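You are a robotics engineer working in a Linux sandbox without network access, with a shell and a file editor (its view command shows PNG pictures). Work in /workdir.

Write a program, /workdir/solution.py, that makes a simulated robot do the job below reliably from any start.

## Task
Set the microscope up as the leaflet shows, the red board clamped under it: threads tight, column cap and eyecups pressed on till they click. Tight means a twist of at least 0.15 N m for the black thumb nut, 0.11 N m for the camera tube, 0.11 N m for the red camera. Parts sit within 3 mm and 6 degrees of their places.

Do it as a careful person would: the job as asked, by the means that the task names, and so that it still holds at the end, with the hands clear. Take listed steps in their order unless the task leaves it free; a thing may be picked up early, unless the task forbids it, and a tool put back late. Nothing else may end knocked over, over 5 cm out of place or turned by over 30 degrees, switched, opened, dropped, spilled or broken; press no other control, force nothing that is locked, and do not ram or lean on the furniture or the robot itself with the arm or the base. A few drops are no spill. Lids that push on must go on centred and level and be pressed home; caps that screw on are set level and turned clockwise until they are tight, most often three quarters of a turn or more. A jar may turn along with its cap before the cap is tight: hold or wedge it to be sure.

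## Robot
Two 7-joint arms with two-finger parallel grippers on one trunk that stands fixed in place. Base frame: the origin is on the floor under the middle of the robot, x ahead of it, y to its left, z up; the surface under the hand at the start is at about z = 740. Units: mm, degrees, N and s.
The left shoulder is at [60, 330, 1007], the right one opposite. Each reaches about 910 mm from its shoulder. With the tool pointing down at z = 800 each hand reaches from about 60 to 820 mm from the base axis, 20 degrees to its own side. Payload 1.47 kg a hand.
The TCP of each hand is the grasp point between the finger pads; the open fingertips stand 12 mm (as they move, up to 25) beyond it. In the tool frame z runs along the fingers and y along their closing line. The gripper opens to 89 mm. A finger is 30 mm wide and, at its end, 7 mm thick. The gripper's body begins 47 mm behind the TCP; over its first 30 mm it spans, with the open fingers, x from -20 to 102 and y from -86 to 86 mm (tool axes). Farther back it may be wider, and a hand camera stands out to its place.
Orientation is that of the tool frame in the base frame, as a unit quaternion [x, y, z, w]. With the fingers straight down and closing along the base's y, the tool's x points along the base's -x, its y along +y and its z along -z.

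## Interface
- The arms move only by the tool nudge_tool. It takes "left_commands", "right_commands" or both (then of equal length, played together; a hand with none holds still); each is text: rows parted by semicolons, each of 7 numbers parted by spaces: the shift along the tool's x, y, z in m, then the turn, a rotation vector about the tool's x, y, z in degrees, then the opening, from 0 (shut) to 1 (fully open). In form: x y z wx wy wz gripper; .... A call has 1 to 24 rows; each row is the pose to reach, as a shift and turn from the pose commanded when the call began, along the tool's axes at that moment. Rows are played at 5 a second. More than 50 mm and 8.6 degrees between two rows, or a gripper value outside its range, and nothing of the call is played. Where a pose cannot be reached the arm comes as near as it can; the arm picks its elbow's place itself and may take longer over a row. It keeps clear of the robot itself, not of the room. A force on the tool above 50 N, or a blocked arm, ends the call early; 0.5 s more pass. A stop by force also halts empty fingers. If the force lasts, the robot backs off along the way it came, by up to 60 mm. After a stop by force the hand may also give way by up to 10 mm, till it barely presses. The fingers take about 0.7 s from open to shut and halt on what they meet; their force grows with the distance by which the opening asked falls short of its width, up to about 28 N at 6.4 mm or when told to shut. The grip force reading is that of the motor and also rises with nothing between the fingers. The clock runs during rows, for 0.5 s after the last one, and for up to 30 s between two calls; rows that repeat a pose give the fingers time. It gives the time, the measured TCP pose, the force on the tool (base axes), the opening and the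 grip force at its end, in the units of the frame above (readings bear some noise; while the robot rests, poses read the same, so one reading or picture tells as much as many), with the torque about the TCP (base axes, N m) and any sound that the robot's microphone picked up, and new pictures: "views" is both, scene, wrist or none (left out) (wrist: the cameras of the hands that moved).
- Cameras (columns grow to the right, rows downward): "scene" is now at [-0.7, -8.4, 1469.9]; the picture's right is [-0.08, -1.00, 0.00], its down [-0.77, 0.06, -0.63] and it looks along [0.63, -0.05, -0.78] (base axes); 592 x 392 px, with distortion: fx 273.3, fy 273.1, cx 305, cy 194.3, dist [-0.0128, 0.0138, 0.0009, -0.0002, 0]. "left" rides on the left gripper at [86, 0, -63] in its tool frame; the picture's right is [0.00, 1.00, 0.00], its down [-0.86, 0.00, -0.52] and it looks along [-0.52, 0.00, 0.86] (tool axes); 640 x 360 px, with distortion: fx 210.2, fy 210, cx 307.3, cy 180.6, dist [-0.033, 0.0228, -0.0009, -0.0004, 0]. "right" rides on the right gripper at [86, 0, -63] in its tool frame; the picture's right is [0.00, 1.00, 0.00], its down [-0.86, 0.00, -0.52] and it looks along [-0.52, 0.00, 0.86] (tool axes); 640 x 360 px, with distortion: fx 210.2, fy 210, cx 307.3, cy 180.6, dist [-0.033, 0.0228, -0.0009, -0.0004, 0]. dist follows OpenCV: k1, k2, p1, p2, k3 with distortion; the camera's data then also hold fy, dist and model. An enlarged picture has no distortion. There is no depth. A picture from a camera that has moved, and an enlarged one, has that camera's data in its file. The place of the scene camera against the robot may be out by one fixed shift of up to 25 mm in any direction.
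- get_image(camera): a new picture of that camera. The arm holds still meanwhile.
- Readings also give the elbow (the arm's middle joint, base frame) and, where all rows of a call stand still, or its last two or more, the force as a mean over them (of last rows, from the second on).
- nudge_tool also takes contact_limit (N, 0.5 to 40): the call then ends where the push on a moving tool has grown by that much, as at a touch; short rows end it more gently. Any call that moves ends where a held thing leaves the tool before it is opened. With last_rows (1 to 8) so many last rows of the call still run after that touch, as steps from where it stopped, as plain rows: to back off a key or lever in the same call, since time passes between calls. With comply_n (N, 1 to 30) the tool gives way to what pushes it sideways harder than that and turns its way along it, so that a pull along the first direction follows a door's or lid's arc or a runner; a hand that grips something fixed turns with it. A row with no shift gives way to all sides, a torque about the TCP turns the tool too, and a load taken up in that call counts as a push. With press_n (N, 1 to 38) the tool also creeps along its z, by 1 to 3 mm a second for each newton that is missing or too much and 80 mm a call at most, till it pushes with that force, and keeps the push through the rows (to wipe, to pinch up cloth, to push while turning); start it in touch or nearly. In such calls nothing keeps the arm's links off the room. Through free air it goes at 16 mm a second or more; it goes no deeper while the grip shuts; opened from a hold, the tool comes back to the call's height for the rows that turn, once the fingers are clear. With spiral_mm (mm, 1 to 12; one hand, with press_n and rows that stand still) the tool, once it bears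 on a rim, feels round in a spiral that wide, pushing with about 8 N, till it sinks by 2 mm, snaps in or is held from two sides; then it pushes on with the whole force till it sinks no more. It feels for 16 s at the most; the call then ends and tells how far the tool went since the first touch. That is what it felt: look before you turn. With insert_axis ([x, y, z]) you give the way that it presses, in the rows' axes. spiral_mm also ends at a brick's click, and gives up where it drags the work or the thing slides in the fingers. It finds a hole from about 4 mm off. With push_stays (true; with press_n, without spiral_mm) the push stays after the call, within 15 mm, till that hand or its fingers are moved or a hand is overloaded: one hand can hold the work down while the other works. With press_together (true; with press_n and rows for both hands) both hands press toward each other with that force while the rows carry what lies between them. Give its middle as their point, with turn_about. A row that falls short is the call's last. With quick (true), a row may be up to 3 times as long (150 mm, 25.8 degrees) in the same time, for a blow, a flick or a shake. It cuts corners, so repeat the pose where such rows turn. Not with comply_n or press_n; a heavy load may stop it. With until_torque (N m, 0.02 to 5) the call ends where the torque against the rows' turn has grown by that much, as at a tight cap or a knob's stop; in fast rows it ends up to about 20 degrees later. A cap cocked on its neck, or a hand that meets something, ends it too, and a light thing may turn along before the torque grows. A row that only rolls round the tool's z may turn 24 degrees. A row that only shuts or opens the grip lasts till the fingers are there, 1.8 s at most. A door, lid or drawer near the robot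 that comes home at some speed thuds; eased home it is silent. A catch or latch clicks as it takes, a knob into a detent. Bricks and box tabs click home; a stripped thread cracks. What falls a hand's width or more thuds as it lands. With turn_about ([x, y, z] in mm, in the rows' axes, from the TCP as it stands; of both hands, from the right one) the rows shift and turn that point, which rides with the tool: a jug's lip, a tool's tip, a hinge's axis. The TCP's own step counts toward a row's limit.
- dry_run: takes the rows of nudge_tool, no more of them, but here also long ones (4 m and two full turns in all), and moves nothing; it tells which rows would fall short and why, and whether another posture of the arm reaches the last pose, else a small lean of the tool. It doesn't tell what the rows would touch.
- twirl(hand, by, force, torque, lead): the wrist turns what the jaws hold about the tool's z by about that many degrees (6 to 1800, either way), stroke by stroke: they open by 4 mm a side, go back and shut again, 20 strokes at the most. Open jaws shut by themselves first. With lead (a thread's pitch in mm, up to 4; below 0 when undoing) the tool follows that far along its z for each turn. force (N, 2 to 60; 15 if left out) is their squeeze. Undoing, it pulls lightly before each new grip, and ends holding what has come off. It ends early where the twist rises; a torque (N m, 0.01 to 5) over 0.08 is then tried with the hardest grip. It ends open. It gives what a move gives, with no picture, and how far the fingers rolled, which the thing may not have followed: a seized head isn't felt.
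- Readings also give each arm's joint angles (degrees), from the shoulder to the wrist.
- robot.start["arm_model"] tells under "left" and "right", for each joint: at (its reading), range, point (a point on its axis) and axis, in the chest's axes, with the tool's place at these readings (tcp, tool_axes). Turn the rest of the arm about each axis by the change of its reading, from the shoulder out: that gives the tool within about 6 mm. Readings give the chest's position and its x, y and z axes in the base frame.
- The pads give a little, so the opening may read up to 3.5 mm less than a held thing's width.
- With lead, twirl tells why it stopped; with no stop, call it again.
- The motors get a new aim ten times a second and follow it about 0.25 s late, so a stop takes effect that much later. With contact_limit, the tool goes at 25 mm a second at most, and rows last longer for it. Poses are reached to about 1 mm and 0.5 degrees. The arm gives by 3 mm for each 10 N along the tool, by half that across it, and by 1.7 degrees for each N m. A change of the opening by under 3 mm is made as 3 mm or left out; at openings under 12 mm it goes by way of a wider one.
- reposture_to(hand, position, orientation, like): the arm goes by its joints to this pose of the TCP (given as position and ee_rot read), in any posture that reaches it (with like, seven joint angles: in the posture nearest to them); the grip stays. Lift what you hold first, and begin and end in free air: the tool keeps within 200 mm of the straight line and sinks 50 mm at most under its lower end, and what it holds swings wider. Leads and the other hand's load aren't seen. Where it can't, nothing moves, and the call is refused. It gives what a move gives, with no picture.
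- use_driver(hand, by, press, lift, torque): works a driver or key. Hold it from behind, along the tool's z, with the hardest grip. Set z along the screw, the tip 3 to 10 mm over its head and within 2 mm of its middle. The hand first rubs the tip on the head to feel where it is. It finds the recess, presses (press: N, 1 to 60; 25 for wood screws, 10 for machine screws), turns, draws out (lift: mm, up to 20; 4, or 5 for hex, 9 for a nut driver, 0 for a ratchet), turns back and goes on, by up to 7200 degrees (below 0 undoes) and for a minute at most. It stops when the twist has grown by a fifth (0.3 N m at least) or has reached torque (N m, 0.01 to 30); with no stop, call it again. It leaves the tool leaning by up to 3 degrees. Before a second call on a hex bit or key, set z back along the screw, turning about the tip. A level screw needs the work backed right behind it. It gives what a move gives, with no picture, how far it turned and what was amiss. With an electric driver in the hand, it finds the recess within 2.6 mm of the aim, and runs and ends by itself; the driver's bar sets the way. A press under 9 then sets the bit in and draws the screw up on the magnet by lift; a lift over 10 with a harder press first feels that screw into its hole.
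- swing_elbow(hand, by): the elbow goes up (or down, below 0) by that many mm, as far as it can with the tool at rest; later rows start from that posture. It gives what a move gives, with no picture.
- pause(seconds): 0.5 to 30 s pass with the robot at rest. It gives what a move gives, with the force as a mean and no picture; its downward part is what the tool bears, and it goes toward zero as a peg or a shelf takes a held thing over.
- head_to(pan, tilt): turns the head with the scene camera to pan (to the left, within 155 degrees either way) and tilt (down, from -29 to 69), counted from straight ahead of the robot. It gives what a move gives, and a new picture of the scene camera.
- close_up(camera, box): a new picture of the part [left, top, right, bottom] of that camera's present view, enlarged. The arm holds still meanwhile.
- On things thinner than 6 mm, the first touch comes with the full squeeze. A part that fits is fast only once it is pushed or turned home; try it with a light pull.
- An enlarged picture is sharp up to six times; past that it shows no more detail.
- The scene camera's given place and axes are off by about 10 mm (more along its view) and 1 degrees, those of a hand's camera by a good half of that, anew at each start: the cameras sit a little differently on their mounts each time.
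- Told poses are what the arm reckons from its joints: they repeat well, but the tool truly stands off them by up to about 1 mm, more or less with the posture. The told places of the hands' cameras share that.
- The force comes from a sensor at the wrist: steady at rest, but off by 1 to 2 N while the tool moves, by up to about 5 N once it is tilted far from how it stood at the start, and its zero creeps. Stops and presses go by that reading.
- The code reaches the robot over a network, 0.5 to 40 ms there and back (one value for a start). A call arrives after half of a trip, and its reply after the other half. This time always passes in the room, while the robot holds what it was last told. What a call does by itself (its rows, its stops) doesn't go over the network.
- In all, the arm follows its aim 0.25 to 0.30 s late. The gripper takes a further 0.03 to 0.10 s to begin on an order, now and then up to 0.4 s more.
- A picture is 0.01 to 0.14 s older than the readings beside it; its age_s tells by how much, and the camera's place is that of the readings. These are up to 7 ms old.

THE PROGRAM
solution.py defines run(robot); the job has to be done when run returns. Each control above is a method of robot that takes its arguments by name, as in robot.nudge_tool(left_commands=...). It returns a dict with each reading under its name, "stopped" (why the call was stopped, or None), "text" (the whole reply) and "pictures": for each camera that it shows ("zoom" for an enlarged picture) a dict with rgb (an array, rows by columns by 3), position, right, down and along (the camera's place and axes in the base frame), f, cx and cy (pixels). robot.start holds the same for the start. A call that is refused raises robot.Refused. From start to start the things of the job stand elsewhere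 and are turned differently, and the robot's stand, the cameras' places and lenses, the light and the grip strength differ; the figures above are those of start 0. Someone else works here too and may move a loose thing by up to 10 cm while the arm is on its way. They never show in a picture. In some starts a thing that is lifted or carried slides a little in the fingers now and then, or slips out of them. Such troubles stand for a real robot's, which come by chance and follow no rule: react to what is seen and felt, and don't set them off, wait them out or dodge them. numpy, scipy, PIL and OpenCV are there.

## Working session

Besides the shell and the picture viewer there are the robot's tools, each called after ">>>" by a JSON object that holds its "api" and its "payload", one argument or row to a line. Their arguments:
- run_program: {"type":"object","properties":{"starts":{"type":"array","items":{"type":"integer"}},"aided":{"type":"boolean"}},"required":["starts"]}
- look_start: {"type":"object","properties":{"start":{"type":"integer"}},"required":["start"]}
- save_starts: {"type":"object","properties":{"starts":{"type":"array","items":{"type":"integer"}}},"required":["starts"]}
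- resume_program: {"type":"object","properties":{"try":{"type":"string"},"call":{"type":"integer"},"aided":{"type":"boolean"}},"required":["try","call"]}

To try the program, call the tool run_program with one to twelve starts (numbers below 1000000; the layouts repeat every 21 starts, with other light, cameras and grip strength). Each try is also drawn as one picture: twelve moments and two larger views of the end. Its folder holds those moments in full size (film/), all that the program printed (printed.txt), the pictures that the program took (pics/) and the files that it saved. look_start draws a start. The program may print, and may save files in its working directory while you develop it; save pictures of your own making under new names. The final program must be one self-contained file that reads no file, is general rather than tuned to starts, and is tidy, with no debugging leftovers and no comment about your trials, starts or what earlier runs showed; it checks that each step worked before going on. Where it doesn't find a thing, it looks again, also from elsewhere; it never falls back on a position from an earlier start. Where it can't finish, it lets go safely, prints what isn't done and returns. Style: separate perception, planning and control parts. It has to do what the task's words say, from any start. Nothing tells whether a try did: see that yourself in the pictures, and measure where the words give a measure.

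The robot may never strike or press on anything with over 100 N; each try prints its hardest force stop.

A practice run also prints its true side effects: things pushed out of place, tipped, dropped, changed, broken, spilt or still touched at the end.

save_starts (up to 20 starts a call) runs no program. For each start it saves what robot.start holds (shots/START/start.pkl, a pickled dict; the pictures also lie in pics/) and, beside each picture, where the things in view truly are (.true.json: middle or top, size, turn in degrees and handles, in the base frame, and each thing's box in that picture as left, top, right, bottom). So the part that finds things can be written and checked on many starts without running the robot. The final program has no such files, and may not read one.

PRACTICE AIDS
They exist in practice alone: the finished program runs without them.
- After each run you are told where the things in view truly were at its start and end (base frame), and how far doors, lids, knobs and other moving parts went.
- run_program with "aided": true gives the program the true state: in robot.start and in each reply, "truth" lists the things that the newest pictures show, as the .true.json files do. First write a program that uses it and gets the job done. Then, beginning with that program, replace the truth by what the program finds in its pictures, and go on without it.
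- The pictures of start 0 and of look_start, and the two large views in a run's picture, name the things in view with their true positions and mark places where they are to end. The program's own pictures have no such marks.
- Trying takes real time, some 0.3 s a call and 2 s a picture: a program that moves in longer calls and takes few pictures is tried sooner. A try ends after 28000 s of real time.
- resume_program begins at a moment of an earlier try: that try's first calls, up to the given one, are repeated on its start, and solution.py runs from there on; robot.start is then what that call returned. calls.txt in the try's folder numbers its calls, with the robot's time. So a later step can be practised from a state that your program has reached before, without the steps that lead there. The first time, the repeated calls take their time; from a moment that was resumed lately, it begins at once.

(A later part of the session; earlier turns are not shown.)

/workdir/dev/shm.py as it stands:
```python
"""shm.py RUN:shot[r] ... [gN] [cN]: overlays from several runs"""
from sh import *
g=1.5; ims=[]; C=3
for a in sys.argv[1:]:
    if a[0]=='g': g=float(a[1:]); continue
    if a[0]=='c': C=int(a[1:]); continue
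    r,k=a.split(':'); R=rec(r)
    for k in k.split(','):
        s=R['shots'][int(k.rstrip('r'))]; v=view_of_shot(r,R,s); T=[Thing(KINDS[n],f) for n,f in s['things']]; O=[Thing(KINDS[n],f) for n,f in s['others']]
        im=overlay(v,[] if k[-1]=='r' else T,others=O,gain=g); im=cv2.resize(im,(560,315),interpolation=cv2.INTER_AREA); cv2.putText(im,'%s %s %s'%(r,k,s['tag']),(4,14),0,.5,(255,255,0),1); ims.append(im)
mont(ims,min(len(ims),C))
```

```bash
cd /workdir/dev; export OMP_NUM_THREADS=1 OPENBLAS_NUM_THREADS=1; grep -n "survey" ../runs/020_start8/log.txt | grep -o "^[0-9]*\|survey [0-9]*s [A-Za-z]*\|clamp([^)]*)\|shot [0-9]*" | tr '\n' ' '; echo; python3 shm.py 020_start8:62,62r,9,8,10,11 g1.2 c3;  python3 p4.py 020_start4 holder 12 | cut -c1-200
```

```text
21 survey 423s False clamp(561 -317 757) clamp(861 -448 757) shot 11 43 survey 63s True clamp(561 -317 757) clamp(861 -448 757) shot 33 163 survey 10s True clamp(857 -438 758) shot 86 193 survey 14s True clamp(858 -448 757) shot 111 231 survey 4s True clamp(849 -433 769) shot 132 266 survey 11s True clamp(858 -443 758) shot 157 296 survey 5s True clamp(856 -445 759) shot 182 
holder [ 828.89 -121.75  757.49] tilt 5.016238056098053e-05 near [('base', array([ 637., -141.,  849.]))]
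  route holder 2 stations; holds at source 161 goal 152
  ->inf None visits 0 left at source 161 0s
  route holder 10 stations; holds at source 161 goal 152
    BAD right w6 g59/7.7 (828,-121,739 l60 r222 o20)>(465,-75,740 l59 r270 o20) way way way spare 16 j3=159 @43% j6min 15 clear 20 room 30 3.8s
  ->inf None visits 240 left at source 0 5s
```

View /tmp/m.png

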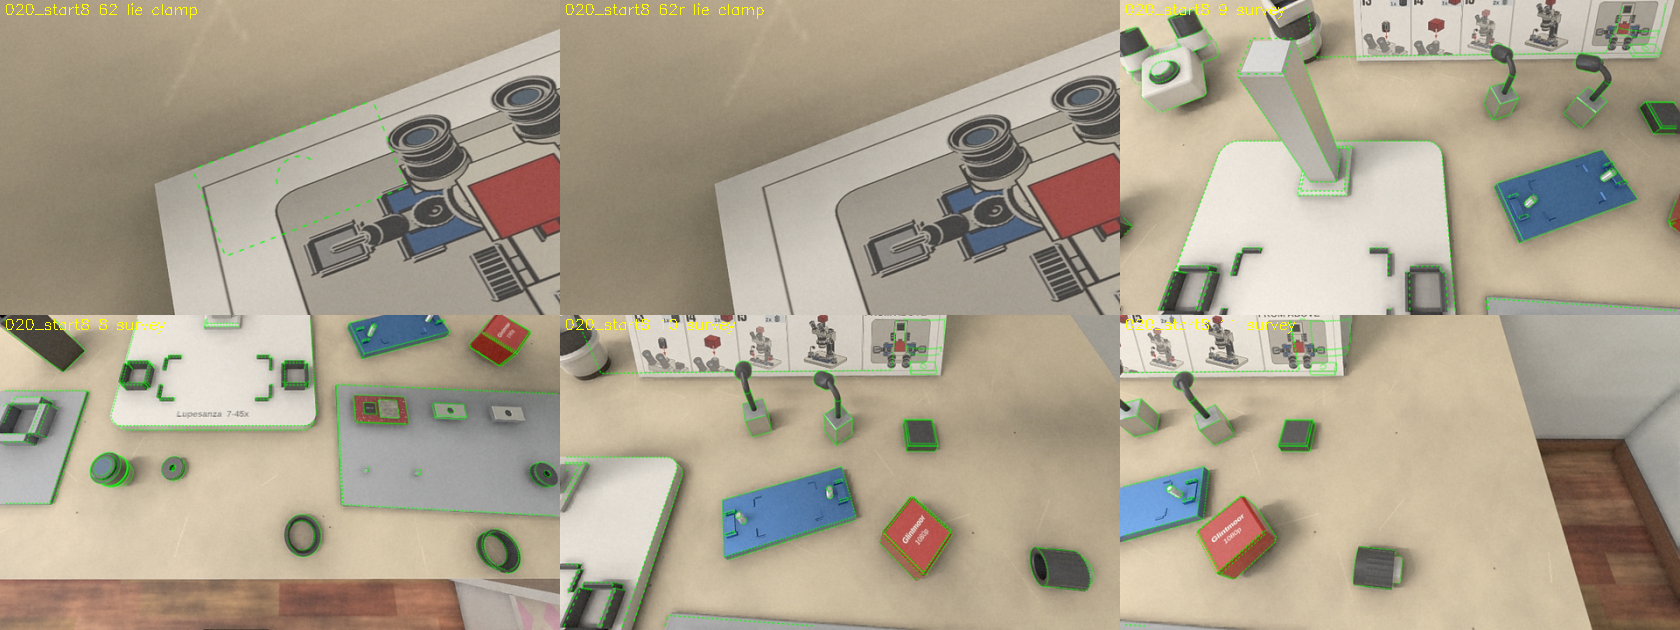

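```bash
cd /workdir/dev; export OMP_NUM_THREADS=1 OPENBLAS_NUM_THREADS=1; cat p2.py | head -30; for s in 9:cap 10:zoom "11:right nut" "0:zoom"; do echo "--- $s"; awk "/^== ${s#*:}/,/^== head/" ../runs/020_start${s%%:*}/log.txt | grep -E "survey|plan|refit|TROUBLE|held" | sed -E 's/survey ([0-9]+s [A-Za-z]+).*('"$(echo ${s#*:} | sed 's/right //')"'\([^)]*\) t[0-9]+).*(shot [0-9]+)/survey \1 \2 \3/' | cut -c1-170 | uniq | head -32; done
```

```text
from p1 import *
from collections import Counter
def why(sc,th,station,B,n=150):
    holds=[(l,g) for l in LIMBS for g in grasps_of(th.kind)]
    R=RouteSearch(th,[station],holds,B); H=R.hopes[0]; c=Counter(); B=B+list(station.crowd)
    idx=np.argwhere(np.isfinite(H)); N=len(idx); idx=idx[np.random.default_rng(0).permutation(N)[:n]]; best=(np.inf,)
    for h,v in idx:
        l,g=holds[h]; cost,vis=R.visit(station,l,g,station.frames[v]); tag=l.name[0]+':'
        if np.isfinite(cost): c[tag+'ok%d'%angle_between(g.tool[:3,2],-Z)]+=1; continue
        if not suits(th.kind,g,round(g.width+7,1)): c[tag+'self']+=1; continue
        e,la=station.sweeps(station.frames[v],station.frames[v]@g.tool,13); balls=l.balls(np.r_[e,la],hand_balls(round(g.width+7,1)))
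        if headroom(balls).min()<1: c[tag+'table']+=1; continue
        b=min(B,key=lambda b:clearance(balls,[b],12).min()); part='/arm' if clearance(balls[:,:-6],[b],12).min()>.7 else ''; c[tag+getattr(b,'kind',KINDS['base']).name+part]+=1
        best=min(best,(-round(clearance(balls,[b],12).min(),1),tag,getattr(b,'kind',KINDS['base']).name,part,g.width,int(angle_between(vis.tool[:3,2] if vis else (station.frames[v]@g.tool)[:3,2],-Z))))
    print('   ',N,dict(c.most_common(9)),'nearest miss',best)
if __name__=='__main__':
    for a in sys.argv[1:]:
        s,k=a.split(':'); sc=scene(int(s))
        for th in sc.loose(KINDS[k]):
            print(s,k,th.centre.round(),'z',th.frame[:3,2],'yaw %d'%heading(th.frame[:3,0]),'base',sc.placed['base'].frame[1,3].round(), [(o.kind.name,o.centre.round().tolist()) for o in sc.others(th) if o.distance([th.centre])[0]<70])
            why(sc,th,lying_station(th),sc.others(th))
--- 9:cap
 plan 7.1s cap None
 plan 5.2s cap None
 plan 6.7s cap None
 plan 6.8s cap None
 refit cap True (450.7 -108.5 749.5) tilt 175.0 d (2.6 0.2 0.1) a2.6 q(0.65 0.57 0.64) shot 96
 plan 5.7s cap None
 plan 6.1s cap None
 plan 5.6s cap None
 plan 6.0s cap None
 !! TROUBLE it is not found, or no hand can take it
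 survey 7s True cap(451 -108 749) t175 shot 116
 plan 6.3s cap None
 plan 6.8s cap None
 plan 6.7s cap None
 plan 6.6s cap None
 plan 6.7s cap None
 plan 7.2s cap None
 plan 7.0s cap None
 plan 6.9s cap None
 !! TROUBLE it is not found, or no hand can take it
 survey 19s False cap(451 -108 749) t175 shot 140
 plan 6.0s cap None
 plan 6.4s cap None
 plan 6.1s cap None
 plan 6.2s cap None
 plan 5.8s cap None
 plan 5.7s cap None
 plan 6.1s cap None
 plan 5.3s cap None
 !! TROUBLE it is not found, or no hand can take it
 survey 7s True cap(448 -109 752) t11 shot 164
 plan 13.9s cap right w34 g27/1.8 (449,-108,744 l19 r54 o48)>(698,59,944 l28 r216 o41)
--- 10:zoom
 plan 3.0s zoom left w46 g14/1.0 (698,224,740 l15 r184 o60)>(601,-39,861 l14 r119 o53)
 refit zoom True (698.6 231.5 793.7) tilt 0.0 d (-0.8 0.7 -0.0) a0.4 q(0.63 0.58) shot 164
 refit zoom True (698.8 231.6 793.7) tilt 0.0 d (0.2 0.1 -0.0) a0.2 q(0.63 0.57) shot 165
 !! TROUBLE the fingers did not get hold of it
 survey 24s False zoom(695 150 794) t0 shot 185
 plan 1.9s zoom left w46 g15/1.0 (688,149,740 l15 r23 o60)>(601,-40,861 l15 r38 o53)
 refit zoom True (694.2 149.8 793.7) tilt 0.0 d (-0.7 -0.1 -0.0) a0.2 q(0.58 0.58) shot 186
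 refit zoom True (694.6 150.3 793.7) tilt 0.0 d (0.4 0.6 -0.0) a0.1 q(0.51 0.56) shot 187
  #688 t1312 nudge l14 p(683.3 149.4 984.3) F(0.1 -0.1 0.0) T(0.00 0.04 0.02) w0.0 g22  stopped in row 4 (left hand): the held thing left the tool; the commanded pose is 
 !! TROUBLE it slipped out of the fingers
 survey 42s True zoom(719 55 799) t82 shot 211
 plan 28.9s zoom None
 plan 21.5s zoom None
 plan 28.2s zoom None
 plan 27.7s zoom None
 refit zoom True (718.7 56.3 798.5) tilt 81.8 d (0.1 0.9 0.0) a0.4 q(0.42 0.39 0.39 0.38 0.39 0.42 0.33 0.42 0.38) shot 212
 plan 21.8s zoom None
 plan 27.3s zoom None
 plan 26.3s zoom None
 plan 23.7s zoom None
 !! TROUBLE it is not found, or no hand can take it
 survey 3s True zoom(719 56 799) t82 shot 236
 plan 25.8s zoom None
 plan 29.4s zoom None
 plan 25.0s zoom None
 plan 29.2s zoom None
 plan 25.8s zoom None
 plan 25.3s zoom None
 plan 28.5s zoom None
 plan 23.1s zoom None
 !! TROUBLE it is not found, or no hand can take it
 survey 11s False zoom(719 56 799) t82 shot 256
--- 11:right nut
 plan 10.5s nut right w24 g7/0.9 (431,-236,741 l14 r17 o38)>(601,16,784 l7 r60 o31)
 refit nut True (433.0 -237.1 746.5) tilt 0.0 d (0.8 0.3 -1.0) a7.3 q(0.56 0.70 0.68) shot 56
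 refit nut True (433.5 -237.9 746.5) tilt 0.0 d (0.6 -0.8 0.0) a0.0 q(0.59 0.67) shot 57
 held True (-0.7 0.0 0.5 0.0 2.2 0.0) q(0.72) shot 58
 !! TROUBLE it is no longer on its thread
 survey 9s True nut(601 17 791) t0 shot 81
 plan 24.8s nut left w24 g0/0.3 (601,16,784 l0 r120 o38)>(600,17,784 l0 r134 o31)
 refit nut False (601.3 16.8 790.8) tilt 0.4 d (0.0 0.0 0.0) a0.0 q(0.06 0.00 0.14 0.00 0.00 0.11 0.02 0.01 0.00) shot 82
 !! TROUBLE it is not where it was
 survey 34s False nut(449 33 752) t90 shot 106
 plan 127.5s nut None
 plan 92.8s nut None
 plan 103.3s nut None
 plan 142.8s nut None
 refit nut True (448.4 32.7 751.9) tilt 90.0 d (-0.6 -0.6 -0.0) a10.2 q(0.40 0.36 0.38 0.34 0.30 0.34 0.35 0.31 0.41) shot 107
 plan 289.7s nut None
 plan 240.7s nut None
 plan 203.3s nut None
 plan 199.5s nut None
 !! TROUBLE it is not found, or no hand can take it
 survey 25s False nut(449 31 747) t0 shot 131
 plan 48.9s nut left w24 g7/0.9 (449,31,740 l7 r58 o38)>(600,18,784 l8 r163 o31)
 refit nut True (447.8 33.9 751.9) tilt 90.0 d (-1.5 2.5 5.4) a90.0 q(0.19 0.51 0.18 0.41 0.61 0.47 0.60 0.16 0.70) shot 132
 plan 189.3s nut None
 plan 143.5s nut None
 plan 156.9s nut None
 plan 149.7s nut None
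 plan 120.6s nut None
 plan 92.0s nut None
 plan 95.0s nut None
 plan 69.8s nut None
 !! TROUBLE it is not found, or no hand can take it
--- 0:zoom
 plan 2.2s zoom left w46 g27/1.5 (813,146,740 l28 r152 o60)>(600,-89,862 l27 r227 o53)
 refit zoom True (817.5 141.6 793.7) tilt 0.0 d (-1.0 -0.8 -0.0) a0.5 q(0.71 0.66) shot 143
 refit zoom True (818.3 142.5 793.7) tilt 0.0 d (0.8 0.8 -0.0) a0.1 q(0.58 0.73) shot 144
  #633 t1321 nudge l19 p(724.3 100.7 1034.5) F(-0.9 1.0 2.0) T(-0.13 0.00 -0.04) w0.0 g22  heard: thud | stopped in row 8 (left hand): the held thing left the tool; the c
 !! TROUBLE it slipped out of the fingers
 survey 52s True zoom(697 222 779) t82 shot 168
 plan 42.0s zoom left w56 g75/3.5 (745,203,765 l30 r177 o70)>(796,84,765 l16 r181 o70)
 refit zoom True (695.9 222.5 778.5) tilt 81.8 d (-0.6 0.4 0.0) a1.2 q(0.50 0.38) shot 169
 refit zoom True (694.9 223.4 778.5) tilt 81.8 d (-1.0 0.9 -0.0) a0.4 q(0.37 0.37 0.31 0.32 0.31 0.33 0.33 0.28 0.39) shot 170
 !! TROUBLE the fingers did not get hold of it
 survey 13s True zoom(695 223 779) t82 shot 190
 plan 51.0s zoom left w56 g75/3.5 (743,203,765 l30 r-3 o70)>(796,84,765 l16 r1 o70)
 refit zoom True (696.8 221.0 778.5) tilt 81.8 d (2.0 -2.4 0.0) a1.2 q(0.43 0.45 0.18 0.29 0.21 0.20 0.19 0.45 0.33) shot 191
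 refit zoom True (696.2 221.9 778.5) tilt 81.8 d (-0.6 0.9 -0.0) a1.1 q(0.47 0.48 0.48 0.47 0.18 0.17 0.48 0.21 0.35) shot 192
 !! TROUBLE the fingers did not get hold of it
 survey 5s True zoom(696 222 779) t82 shot 216
 plan 53.2s zoom left w65 g49/7.3 (745,203,765 l34 r-9 o79)>(490,24,740 l49 r87 o79)
 refit zoom True (697.3 221.0 778.5) tilt 81.8 d (1.2 -1.0 0.0) a0.4 q(0.59 0.36) shot 217
 refit zoom True (697.5 221.2 778.4) tilt 81.8 d (0.1 0.3 -0.2) a0.2 q(0.62 0.37) shot 218
  #754 t1604 nudge l24 p(602.5 168.4 956.2) F(-0.9 1.0 1.3) T(-0.12 -0.03 -0.02) w0.0 g22  stopped in row 12 (left hand): the held thing left the tool; the commanded pose
 !! TROUBLE it slipped out of the fingers
 survey 39s True zoom(480 292 776) t82 shot 242
 plan 71.7s zoom left w46 g59/2.7 (454,245,765 l35 r243 o60)>(600,-90,862 l59 r113 o53)
 refit zoom True (480.4 291.0 776.1) tilt 81.8 d (0.1 -1.2 0.0) a1.3 q(0.57 0.44) shot 243
 refit zoom True (480.2 290.9 776.0) tilt 81.8 d (-0.2 -0.2 -0.1) a0.1 q(0.59 0.46) shot 244
 held True (-4.3 0.1 0.2 0.2 5.8 -0.1) q(0.81) shot 245
```

```bash
cd /workdir; ls; wc -l src/*; ls dev | head -100; ls -d runs/* 2>/dev/null | tail -5
```

```text
dev
pics
runs
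shots
solution.py
src
start0
   289 src/10_geometry.py
   207 src/20_parts.py
   232 src/30_views.py
   363 src/40_search.py
   151 src/45_scene.py
   730 src/50_plan.py
   247 src/60_control.py
   334 src/70_job.py
  2553 total
CF.pkl
J.pkl
M5.pkl
M6.pkl
MF.pkl
build.py
c1.py
c2.py
c3.py
c4.py
c5.py
d1.py
d2.py
d3.py
det
e1.py
e2.py
e3.py
e4.py
e5.py
e6.py
e7.py
ed.py
f1.py
g1.py
h1.py
harness.py
j1.py
j2.py
k1.py
k2.py
k3.py
k4.py
lc.sh
lg.sh
lib.py
m1.py
m2.py
m3.py
m4.py
m5.py
m6.py
mfit.py
mk.sh
mock.py
mont.py
o1.py
p1.py
p2.py
p3.py
p4.py
par.json
pm.py
rp.py
rr.py
s1.py
sh.py
shm.py
show.py
src_ctx5
src_ctx7
sv.py
sv2.py
t.py
tr.py
why.py
x1.py
x_cup.py
xcore.py
runs/020_start5
runs/020_start6
runs/020_start7
runs/020_start8
runs/020_start9
```

```bash
cd /workdir/src; cat 10_geometry.py 20_parts.py
```

```text
from contextlib import suppress
from copy import copy
from dataclasses import dataclass, field, replace
from functools import cached_property, lru_cache
from itertools import product

import cv2
import numpy as np
from scipy.spatial import ConvexHull, cKDTree
from scipy.spatial.transform import Rotation

# =====================================================================================
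# Geometry
# =====================================================================================

X, Y, Z = np.eye(3)


def unit(v):
    v = np.asarray(v, float)
    return v / np.maximum(np.linalg.norm(v, axis=-1, keepdims=True), 1e-9)


def pose(position=(0, 0, 0), rotation=None):
    matrix = np.eye(4)
    matrix[:3, 3] = position
    if rotation is not None:
        matrix[:3, :3] = rotation
    return matrix


def shift(x=0.0, y=0.0, z=0.0):
    return pose((x, y, z))


def turn(axis, degrees):
    return pose(rotation=Rotation.from_rotvec(unit(axis) * degrees, degrees=True).as_matrix())


def inverse(frame):
    return np.linalg.inv(frame)


def carry(frame, points):
    """The points, given in the frame, in the axes that the frame is given in."""
    return np.asarray(points, float) @ frame[:3, :3].T + frame[:3, 3]


def twist_of(frame):
    """Shift (mm) and rotation vector (degrees) of a frame."""
    return np.r_[frame[:3, 3], Rotation.from_matrix(frame[:3, :3]).as_rotvec(degrees=True)]


def frame_of(twist):
    return pose(twist[:3], Rotation.from_rotvec(twist[3:], degrees=True).as_matrix())


def gap(first, second):
    """Distance and angle between two frames."""
    twist = twist_of(inverse(first) @ second)
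    return np.linalg.norm(twist[:3]), np.linalg.norm(twist[3:])


def angle_between(a, b):
    return np.degrees(np.arccos(np.clip(unit(a) @ unit(b), -1, 1)))


def heading(vector):
    return np.degrees(np.arctan2(vector[1], vector[0]))


def moved(frame, offset):
    """The frame shifted along the base's axes."""
    return pose(offset) @ frame


def level_with(frame, model):
    """The frame shifted along the model's z to the model's height."""
    return moved(frame, model[:3, 2] * ((model - frame)[:3, 3] @ model[:3, 2]))


def blend(first, second, share):
    return first @ frame_of(twist_of(inverse(first) @ second) * share)


def aligned(frame, direction):
    """The frame turned the shortest way so that its z points along the direction."""
    axis = np.cross(frame[:3, 2], direction) + 1e-6 * frame[:3, 1]
    swing = turn(axis, angle_between(frame[:3, 2], direction))
    return pose(frame[:3, 3], swing[:3, :3] @ frame[:3, :3])


def inside(outline, points):
    """How far each point lies inside the convex outline, seen from above."""
    sides = ConvexHull(outline[:, :2]).equations
    return -(points[..., :2] @ sides[:, :2].T + sides[:, 2]).max(axis=-1)


@dataclass
class Solid:
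    """A prism along its z whose section is a rectangle with round corners."""
    paint: str
    half: tuple
    low: float
    high: float
    corner: float = 0.0
    fillet: float = 0.0
    bore: float = 0.0
    flare: float = 0.0
    frame: np.ndarray = field(default_factory=pose)
    round_bore: bool = False
    crisp: bool = True

    def outline(self, half, corner, spacing):
        """Points and outward normals all round a section."""
        points, normals = [], []
        for quarter in range(4):
            out, side = turn(Z, 90 * quarter)[:3, :2].T
            reach, width = half[quarter % 2], half[1 - quarter % 2] - corner
            count = int(round(2 * width / spacing))
            for along in (np.arange(count) + 0.5) / max(count, 1) * 2 - 1:
                points.append(out * reach + side * width * along)
                normals.append(out)
            count = int(round(corner * np.pi / 2 / spacing))
            for angle in (np.arange(count) + 0.5) / max(count, 1) * np.pi / 2:
                normals.append(out * np.cos(angle) + side * np.sin(angle))
                points.append(out * (reach - corner) + side * width + corner * normals[-1])
        return np.reshape(points, (-1, 3)), np.reshape(normals, (-1, 3))

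    def edges(self, spacing):
        """Rows of point, normals of the two faces that meet there, radius, and whether it is a dark outer edge."""
        dark = self.paint == 'dark'
        rows = []
        for level, up, grown in ((self.low, -1, 0.0), (self.high, 1, self.flare)):
            half = np.add(self.half, grown)
            for point, out in zip(*self.outline(half, max(self.corner + grown, 0), spacing)):
                inset = point + Z * level - self.fillet * (out + up * Z)
                rows.append([*inset, *out, *(up * Z), self.fillet, dark])
            if self.bore:
                bore = self.bore + grown
                for point, out in zip(*self.outline((bore, bore), bore * self.round_bore, spacing)):
                    rows.append([*(point + Z * level), *-out, *(up * Z), 0.0, False])
        count = int(round((self.high - self.low - 2 * self.fillet) / spacing))
        for sx, sy, step in product((1, -1), (1, -1), range(count)):
            share = (step + 0.5) / count
            level = self.low + self.fillet + share * (self.high - self.low - 2 * self.fillet)
            x, y = np.subtract(self.half, self.corner) * (sx, sy)
            rows.append([x, y, level, *(sx * X), *(sy * Y), self.corner + self.flare * share, dark])
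        return self.placed(np.reshape(rows, (-1, 11)), 2)

    def skin(self, spacing):
        """Rows of point and outward normal, spread evenly over the surface."""
        rows = []
        count = int(round((self.high - self.low) / spacing))
        for share in (np.arange(count) + 0.5) / max(count, 1):
            level, grown = Z * (self.low + share * (self.high - self.low)), self.flare * share
            points, out = self.outline(np.add(self.half, grown), max(self.corner + grown, 0), spacing)
            rows.append(np.c_[points + level, out])
            if self.bore:
                bore = self.bore + grown
                points, out = self.outline((bore, bore), bore * self.round_bore, spacing)
                rows.append(np.c_[points + level, -out])
        for level, up, grown in ((self.low, -1, 0.0), (self.high, 1, self.flare)):
            counts = [max(1, int(round(2 * (h + grown) / spacing))) for h in self.half]
            axes = [((np.arange(n) + 0.5) / n * 2 - 1) * (h + grown) for n, h in zip(counts, self.half)]
            rows.append([[x, y, level, 0, 0, up] for x, y in product(*axes)])
        return self.placed(np.vstack(rows), 1)

    def corners(self):
        """Points whose convex hull is that of the solid."""
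        ways = unit([(np.cos(angle), np.sin(angle), 0) for angle in np.radians(np.arange(7.5, 360, 15))])
        middles = np.sign(ways) * (*np.subtract(self.half, self.corner), 0)
        if not self.corner:
            ways = np.sign(ways)
        rims = [middles + ways * (self.corner + grown) + Z * level
                for level, grown in ((self.low, 0), (self.high, self.flare))]
        return carry(self.frame, np.unique(np.vstack(rims), axis=0))

    def placed(self, rows, directions):
        rows[:, :3] = carry(self.frame, rows[:, :3])
        for k in range(3, 3 + 3 * directions, 3):
            rows[:, k:k + 3] = rows[:, k:k + 3] @ self.frame[:3, :3].T
        return rows


def block(paint, length, width, low, high, x=0.0, y=0.0, frame=None, **more):
    frame = shift(x, y) if frame is None else frame
    return Solid(paint, (length / 2, width / 2), low, high, frame=frame, **more)


def drum(paint, diameter, low, high, **more):
    return block(paint, diameter, diameter, low, high, corner=diameter / 2, round_bore=True, **more)


class Shape:
    """A union of solids, with its distance field, its edges and its surface."""

    def __init__(self, solids, spacing=3.0):
        self.solids, self.spacing = solids, spacing
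        into = np.array([inverse(s.frame @ shift(z=(s.low + s.high) / 2)) for s in solids], np.float32)
        self.axes, self.origins = into[:, :3, :3].transpose(1, 0, 2), into[:, :3, 3].T
        self.sizes = np.array([(*s.half, (s.high - s.low) / 2, s.corner, s.fillet, s.bore, s.flare, s.round_bore)
                               for s in solids], np.float32).T

    def distance(self, points):
        """Signed distance of each point from the surface."""
        points = np.asarray(points, np.float32)
        x, y, z = (points @ self.axes[k].T + self.origins[k] for k in range(3))
        half_x, half_y, half_z, corner, fillet, bore, flare, round_bore = self.sizes
        grown = flare * np.clip(z / (2 * half_z) + 0.5, 0, 1)
        x, y = np.abs(x), np.abs(y)
        wall = self.beyond(x - half_x + corner, y - half_y + corner) - corner - grown
        outer = self.beyond(wall + fillet, np.abs(z) - half_z + fillet) - fillet
        hole = bore + grown - np.where(round_bore, np.sqrt(x * x + y * y), np.maximum(x, y))
        return np.where(bore > 0, np.maximum(outer, hole), outer).min(axis=-1)

    @staticmethod
    def beyond(a, b):
        return np.sqrt(np.maximum(a, 0) ** 2 + np.maximum(b, 0) ** 2) + np.minimum(np.maximum(a, b), 0)

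    @cached_property
    def edges(self):
        return np.vstack([s.edges(self.spacing) for s in self.solids if s.crisp])

    @cached_property
    def skin(self):
        """Points, normals and paints of the outer surface."""
        rows = [s.skin(self.spacing) for s in self.solids]
        paints = np.repeat([s.paint for s in self.solids], [len(r) for r in rows])
        points, normals = np.hsplit(np.vstack(rows), 2)
        outer = (self.distance(points + 0.4 * normals) > 0.2) & (self.distance(points) < 1.0)
        return points[outer], normals[outer], paints[outer]

    @cached_property
    def centre(self):
        return (self.skin[0].min(axis=0) + self.skin[0].max(axis=0)) / 2

    @cached_property
    def radius(self):
        return np.linalg.norm(self.skin[0] - self.centre, axis=1).max() + self.spacing / 2

    @cached_property
    def hull(self):
        points = np.vstack([solid.corners() for solid in self.solids])
        return points[ConvexHull(points).vertices]

    def stable_ups(self):
        """The directions, in its own frame, that point up when it lies on a face of its hull."""
        grid = np.random.default_rng(0).uniform(self.hull.min(axis=0), self.hull.max(axis=0), (20000, 3))
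        middle = grid[self.distance(grid) < 0].mean(axis=0)
        hull = ConvexHull(self.hull, qhull_options='QJ')
        for corners, out in zip(self.hull[hull.simplices], hull.equations[:, :3]):
            spans = np.cross(corners - middle, np.roll(corners, 1, axis=0) - middle) @ out
            if spans.min() * spans.max() >= 0 and abs(spans.sum()) > 20:
                yield -out

    def hides(self, points, eye):
        """Which of the points the shape hides from the eye, all in its own frame."""
        rays = unit(eye - points)
        nearest = np.einsum('ij,ij->i', self.centre - points, rays)
        miss = np.linalg.norm(points + rays * nearest[:, None] - self.centre, axis=1)
        end = np.minimum(nearest + self.radius, np.linalg.norm(eye - points, axis=1))
        way = np.maximum(nearest - self.radius, 0.5)
        hidden = np.zeros(len(points), bool)
        going = np.flatnonzero((miss < self.radius) & (way < end))
        while len(going):
            room = self.distance(points[going] + rays[going] * way[going, None])
            hidden[going] = room < 0
            way[going] += np.maximum(room, 0.8 + 0.06 * way[going].clip(max=30))
            going = going[(room >= 0) & (way[going] < end[going])]
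        return hidden


@dataclass(eq=False)
class Body:
    """A shape at a place."""
    shape: Shape
    frame: np.ndarray

    @property
    def centre(self):
        return carry(self.frame, self.shape.centre)

    def distance(self, points):
        return self.shape.distance(carry(inverse(self.frame), points))

    def hides(self, points, eye):
        into = inverse(self.frame)
        return self.shape.hides(carry(into, points), carry(into, eye))
# =====================================================================================
# The things: shapes in mm, each with its origin under its axis and x toward the column
# =====================================================================================

TABLE = 740.0
TOPS = TABLE + np.array([0, 6, 13, 20])
SIDES = (1, -1)
CORNERS = list(product(SIDES, SIDES))

DECK, COLUMN_X, COLUMN_TOP, SOCKET_Y, STUD_Y = 20.0, 97.0, 216.0, 96.0, 44.0
PORT = shift(17.4, 0, 62)
MOUTHS = [shift(-46.7, 31 * side, 81.7) @ turn(Y, -30) for side in SIDES]

BASE = Shape([
    block('pale', 190, 240, 3.5, DECK, x=35, corner=16),
    block('pale', 48, 48, DECK, 27, x=COLUMN_X),
    block('pale', 42, 42, 27, 30, x=COLUMN_X),
    block('metal', 26, 26, 30, COLUMN_TOP, x=COLUMN_X, fillet=1),
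    *(solid for a, b in CORNERS for solid in (
        block('dark', 3, 16, DECK, 24.7, x=29 * a, y=56.5 * b),
        block('dark', 16, 3, DECK, 24.7, x=18.5 * a, y=67 * b),
        block('dark', 3.4, 25, DECK, 35.7, x=14.7 * b, y=SOCKET_Y * a),
        block('dark', 25, 3.4, DECK, 35.7, y=SOCKET_Y * a + 14.7 * b)))], spacing=4)
HOLDER = Shape([
    block('blue', 52, 128, 0, 14, fillet=0.8),
    *(drum('metal', 6, 14, 35, y=STUD_Y * a, fillet=1) for a in SIDES),
    *(block('blue', 2, 9, 14, 20.3, x=9.5 * a, y=56 * b) for a, b in CORNERS)])
BOARD = Shape([
    block('red', 34, 62, 0, 1.8, corner=3),
    block('dark', 14, 14, 1.8, 3.2, y=13),
    block('metal', 22, 22, 1.8, 4, y=-9, corner=1.5)], spacing=2)
CLAMP = Shape([
    block('metal', 16, 34, 0, 8, fillet=0.8, bore=4, round_bore=True),
    drum('dark', 8, 1, 7, crisp=False)], spacing=2)
NUT = Shape([drum('dark', 17, 0, 3.8, bore=3.2), drum('dark', 24, 3.8, 13, bore=3.2, fillet=0.8)], spacing=2)
SLEEVE = Shape([block('dark', 38, 38, 0, 110, bore=15.3, fillet=0.4), block('dark', 33, 33, 2.2, 107.8, bore=13.5)])
ARM = Shape([
    block('pale', 52, 52, 0, 60, bore=15.2, fillet=0.6),
    block('pale', 38, 40.5, 9, 31, x=-45, fillet=0.6),
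    drum('dark', 74, 12.4, 31, x=-COLUMN_X, bore=27.4, fillet=0.6),
    *(drum('dark', 34, 26.7, 40.6, frame=shift(-41, 0, 16.4) @ turn(X, 90 * a), fillet=1.2) for a in SIDES),
    *(block('pale', 11, 3.8, 31, 39, x=-54.6, y=9.2 * a) for a in SIDES)])
CAP = Shape([block('dark', 34, 34, 0, 14), block('dark', 34, 34, 14, 16, flare=-2)], spacing=2)
ZOOM = Shape([
    drum('dark', 47.5, 0, 9.4, fillet=0.8),
    drum('pale', 54, 9.4, 49, fillet=3),
    drum('pale', 65.5, 49, 54, fillet=0.8),
    drum('dark', 56.4, 54, 86),
    block('pale', 46, 46, 86, 107.5, bore=18.8, fillet=0.3),
    block('red', 16, 9.4, 49, 53, x=38, fillet=0.5)])
HEAD = Shape([
    block('pale', 34, 34, 0, 19, x=2.6, fillet=1),
    block('pale', 61, 54, 19, 58, x=9, corner=6, fillet=6),
    block('pale', 31, 98, 22, 37, x=-27.3, corner=7, fillet=7),
    drum('dark', 30, -4, 0, frame=PORT),
    drum('metal', 20, 0, 7, frame=PORT, fillet=1.2),
    *(drum('dark', 30, -24.4, 0, frame=mouth, bore=12.5) for mouth in MOUTHS),
    *(drum('pale', 34.4, -44.4, -24.4, frame=mouth, fillet=1) for mouth in MOUTHS)])
EYEPIECE = Shape([
    drum('metal', 23, 0, 20, fillet=1.2),
    drum('dark', 30, 20, 24.4),
    drum('pale', 30, 24.4, 26.4),
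    drum('dark', 30, 26.4, 42, fillet=0.5),
    drum('dark', 24, 42, 47.8, fillet=1.4),
    drum('glass', 17, 47.8, 48)], spacing=2)
EYECUP = Shape([drum('dark', 31, 0, 14, flare=2.5, bore=13)], spacing=2)
TUBE = Shape([drum('dark', 29, 0, 35, fillet=0.6), drum('metal', 20, 35, 41.5, fillet=1.2)], spacing=2)
CAMERA = Shape([
    drum('metal', 30, 0, 7.3),
    block('red', 41.6, 41.6, 7.3, 43),
    block('red', 46, 41.6, 9.5, 40.8),
    block('red', 41.6, 46, 9.5, 40.8)])
LAMP = Shape([
    block('metal', 24, 24, 0, 38, corner=0.5),
    drum('dark', 6.6, 38, 75),
    drum('dark', 6.6, 0, 20, frame=shift(z=75) @ turn(Y, 45), crisp=False),
    drum('dark', 18, -10, 10, frame=shift(25, 0, 80) @ turn(Y, 124), fillet=2)], spacing=2)

TRAY = Shape([block('grey', 137, 290, 0, 6), *(drum('grey', 5, 6, 15, x=-34, y=y) for y in (63, 119))], spacing=4)
NEST = Shape([
    block('grey', 128, 108, 0, 6),
    block('dark', 36, 36, 6, 6.5, x=22, crisp=False),
    *(block('grey', 8.7, 35, 6, 23, frame=shift(22) @ turn(Z, side) @ shift(22)) for side in range(0, 360, 90))],
    spacing=4)
REST = Shape([block('grey', 190, 95, 0, 6), block('grey', 30, 77, 6, 19, x=-46)], spacing=4)
LEAFLET = Shape([
    block('print', 3, 414, 0, 315, frame=turn(Y, 19)),
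    block('print', 120, 414, 0, 150, frame=turn(Y, 19) @ shift(61.5), crisp=False)], spacing=6)


@dataclass(eq=False)
class Kind:
    name: str
    shape: Shape
    symmetry: int = 1
    loose: bool = True
    perches: tuple = (3,)
    tilts: tuple = (0,)
    reversible: bool = False
    soft: bool = False

    ROUND = 24

    @property
    def turns(self):
        """The turns about z that leave it looking the same."""
        return [turn(Z, 360 * k / self.symmetry) for k in range(self.symmetry)]

    @cached_property
    def rests(self):
        """Its stable attitudes on a level top, upright first, as frames under its centre."""
        ups = [Z]
        for up in self.shape.stable_ups() if self.loose else ():
            if min(angle_between(one, other) for one in self.alike(up) for other in ups) > 20:
                ups.append(up)
        tipped = [inverse(aligned(pose(), up)) for up in ups]
        lowest = [carry(tip, self.shape.hull)[:, 2].min() if self.loose else 0.0 for tip in tipped]
        middle = self.shape.skin[0].mean(axis=0)
        return [shift(*-carry(tip, middle)[:2], -low) @ tip for tip, low in zip(tipped, lowest)]

    @cached_property
    def ups(self):
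        """All the directions, in its own frame, that point up in a stable attitude."""
        return np.array([up for rest in self.rests for up in self.alike(rest[2, :3])])

    def alike(self, direction):
        return [carry(spin, direction * (1, side, side)) for spin in self.turns for side in SIDES[:1 + self.reversible]]

    def levelled(self, frame):
        """The frame turned about the thing's middle into the nearest stable attitude."""
        up, middle = frame[:3, :3] @ self.ups[(self.ups @ frame[2, :3]).argmax()], pose(carry(frame, self.shape.centre))
        return middle @ inverse(aligned(pose(), up)) @ inverse(middle) @ frame

    def unrest(self, frame):
        """By how many degrees it is out of the nearest stable attitude."""
        return gap(frame, self.levelled(frame))[1]

    def righted(self, frame):
        """The same place: with z up if the thing is the same upside down, and with y level if it is round."""
        if self.reversible and frame[2, 2] < 0:
            frame = frame @ pose(self.shape.centre) @ turn(X, 180) @ pose(-self.shape.centre)
        return frame @ turn(Z, heading(frame[2])) if self.symmetry == self.ROUND else frame

    def oddness(self, frame):
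        """By how many degrees its tilt differs from the ways in which it mostly lies."""
        return np.abs(np.subtract(self.tilts, angle_between(frame[:3, 2], Z))).min()

    def nearest(self, frame, model):
        """The frame for the same place that is most like the model."""
        if self.reversible and frame[:3, 2] @ model[:3, 2] < 0:
            frame = frame @ pose(self.shape.centre) @ turn(X, 180) @ pose(-self.shape.centre)
        if self.symmetry == self.ROUND:
            return frame @ turn(Z, heading(model[:3, 0] @ frame[:3, :3]))
        return min((frame @ spin for spin in self.turns), key=lambda like: gap(like, model)[1])

    def apart(self, first, second):
        """Distance and angle between two of its places, whichever way it is turned."""
        distance = np.linalg.norm(carry(first, self.shape.centre) - carry(second, self.shape.centre))
        if self.symmetry == self.ROUND:
            return distance, angle_between(first[:3, 2], second[:3, 2])
        return distance, min(gap(first @ spin, second)[1] for spin in self.turns)


class Thing(Body):
    def __init__(self, kind, frame):
        super().__init__(kind.shape, frame)
        self.kind = kind


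KINDS = {kind.name: kind for kind in [
    Kind('base', BASE, loose=False),
    Kind('leaflet', LEAFLET, loose=False),
    Kind('tray', TRAY, loose=False),
    Kind('nest', NEST, loose=False),
    Kind('rest', REST, loose=False),
    Kind('holder', HOLDER, 2),
    Kind('board', BOARD, perches=(2, 13)),
    Kind('clamp', CLAMP, 2, perches=(2, 13), reversible=True),
    Kind('nut', NUT, Kind.ROUND),
    Kind('sleeve', SLEEVE, 4, reversible=True),
    Kind('arm', ARM),
    Kind('cap', CAP, 4),
    Kind('zoom', ZOOM),
    Kind('head', HEAD, tilts=(0, 34)),
    Kind('eyepiece', EYEPIECE, Kind.ROUND),
    Kind('eyecup', EYECUP, Kind.ROUND, soft=True),
    Kind('tube', TUBE, Kind.ROUND, tilts=(0, 90)),
    Kind('camera', CAMERA, 4),
    Kind('lamp', LAMP)]}

HAND_CAMERA = shift(86.17, 0, -62.26) @ turn(Y, -31.13) @ turn(Z, 90)
WIDEST = 88.8


def fingertip(width):
    """How far the fingertips stand beyond the TCP at this opening."""
    return np.sqrt(55 ** 2 - (width / 2 - 8.93) ** 2) - 29.74


def finger_solids(width):
    solids = []
    for side in SIDES:
        pad = shift(0, side * width / 2, fingertip(width)) @ turn(X, -90 * side)
        solids += [block('dark', 29.3, 38, 0, 1.95, frame=pad @ shift(y=20.1 * side), corner=3),
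                   block('dark', 32, 40, 1.95, 6.9, frame=pad @ shift(y=20 * side), corner=3.9),
                   block('dark', 17.9, 36, 6.9, 11.7, frame=pad @ shift(y=25.4 * side), corner=4)]
    return solids
```

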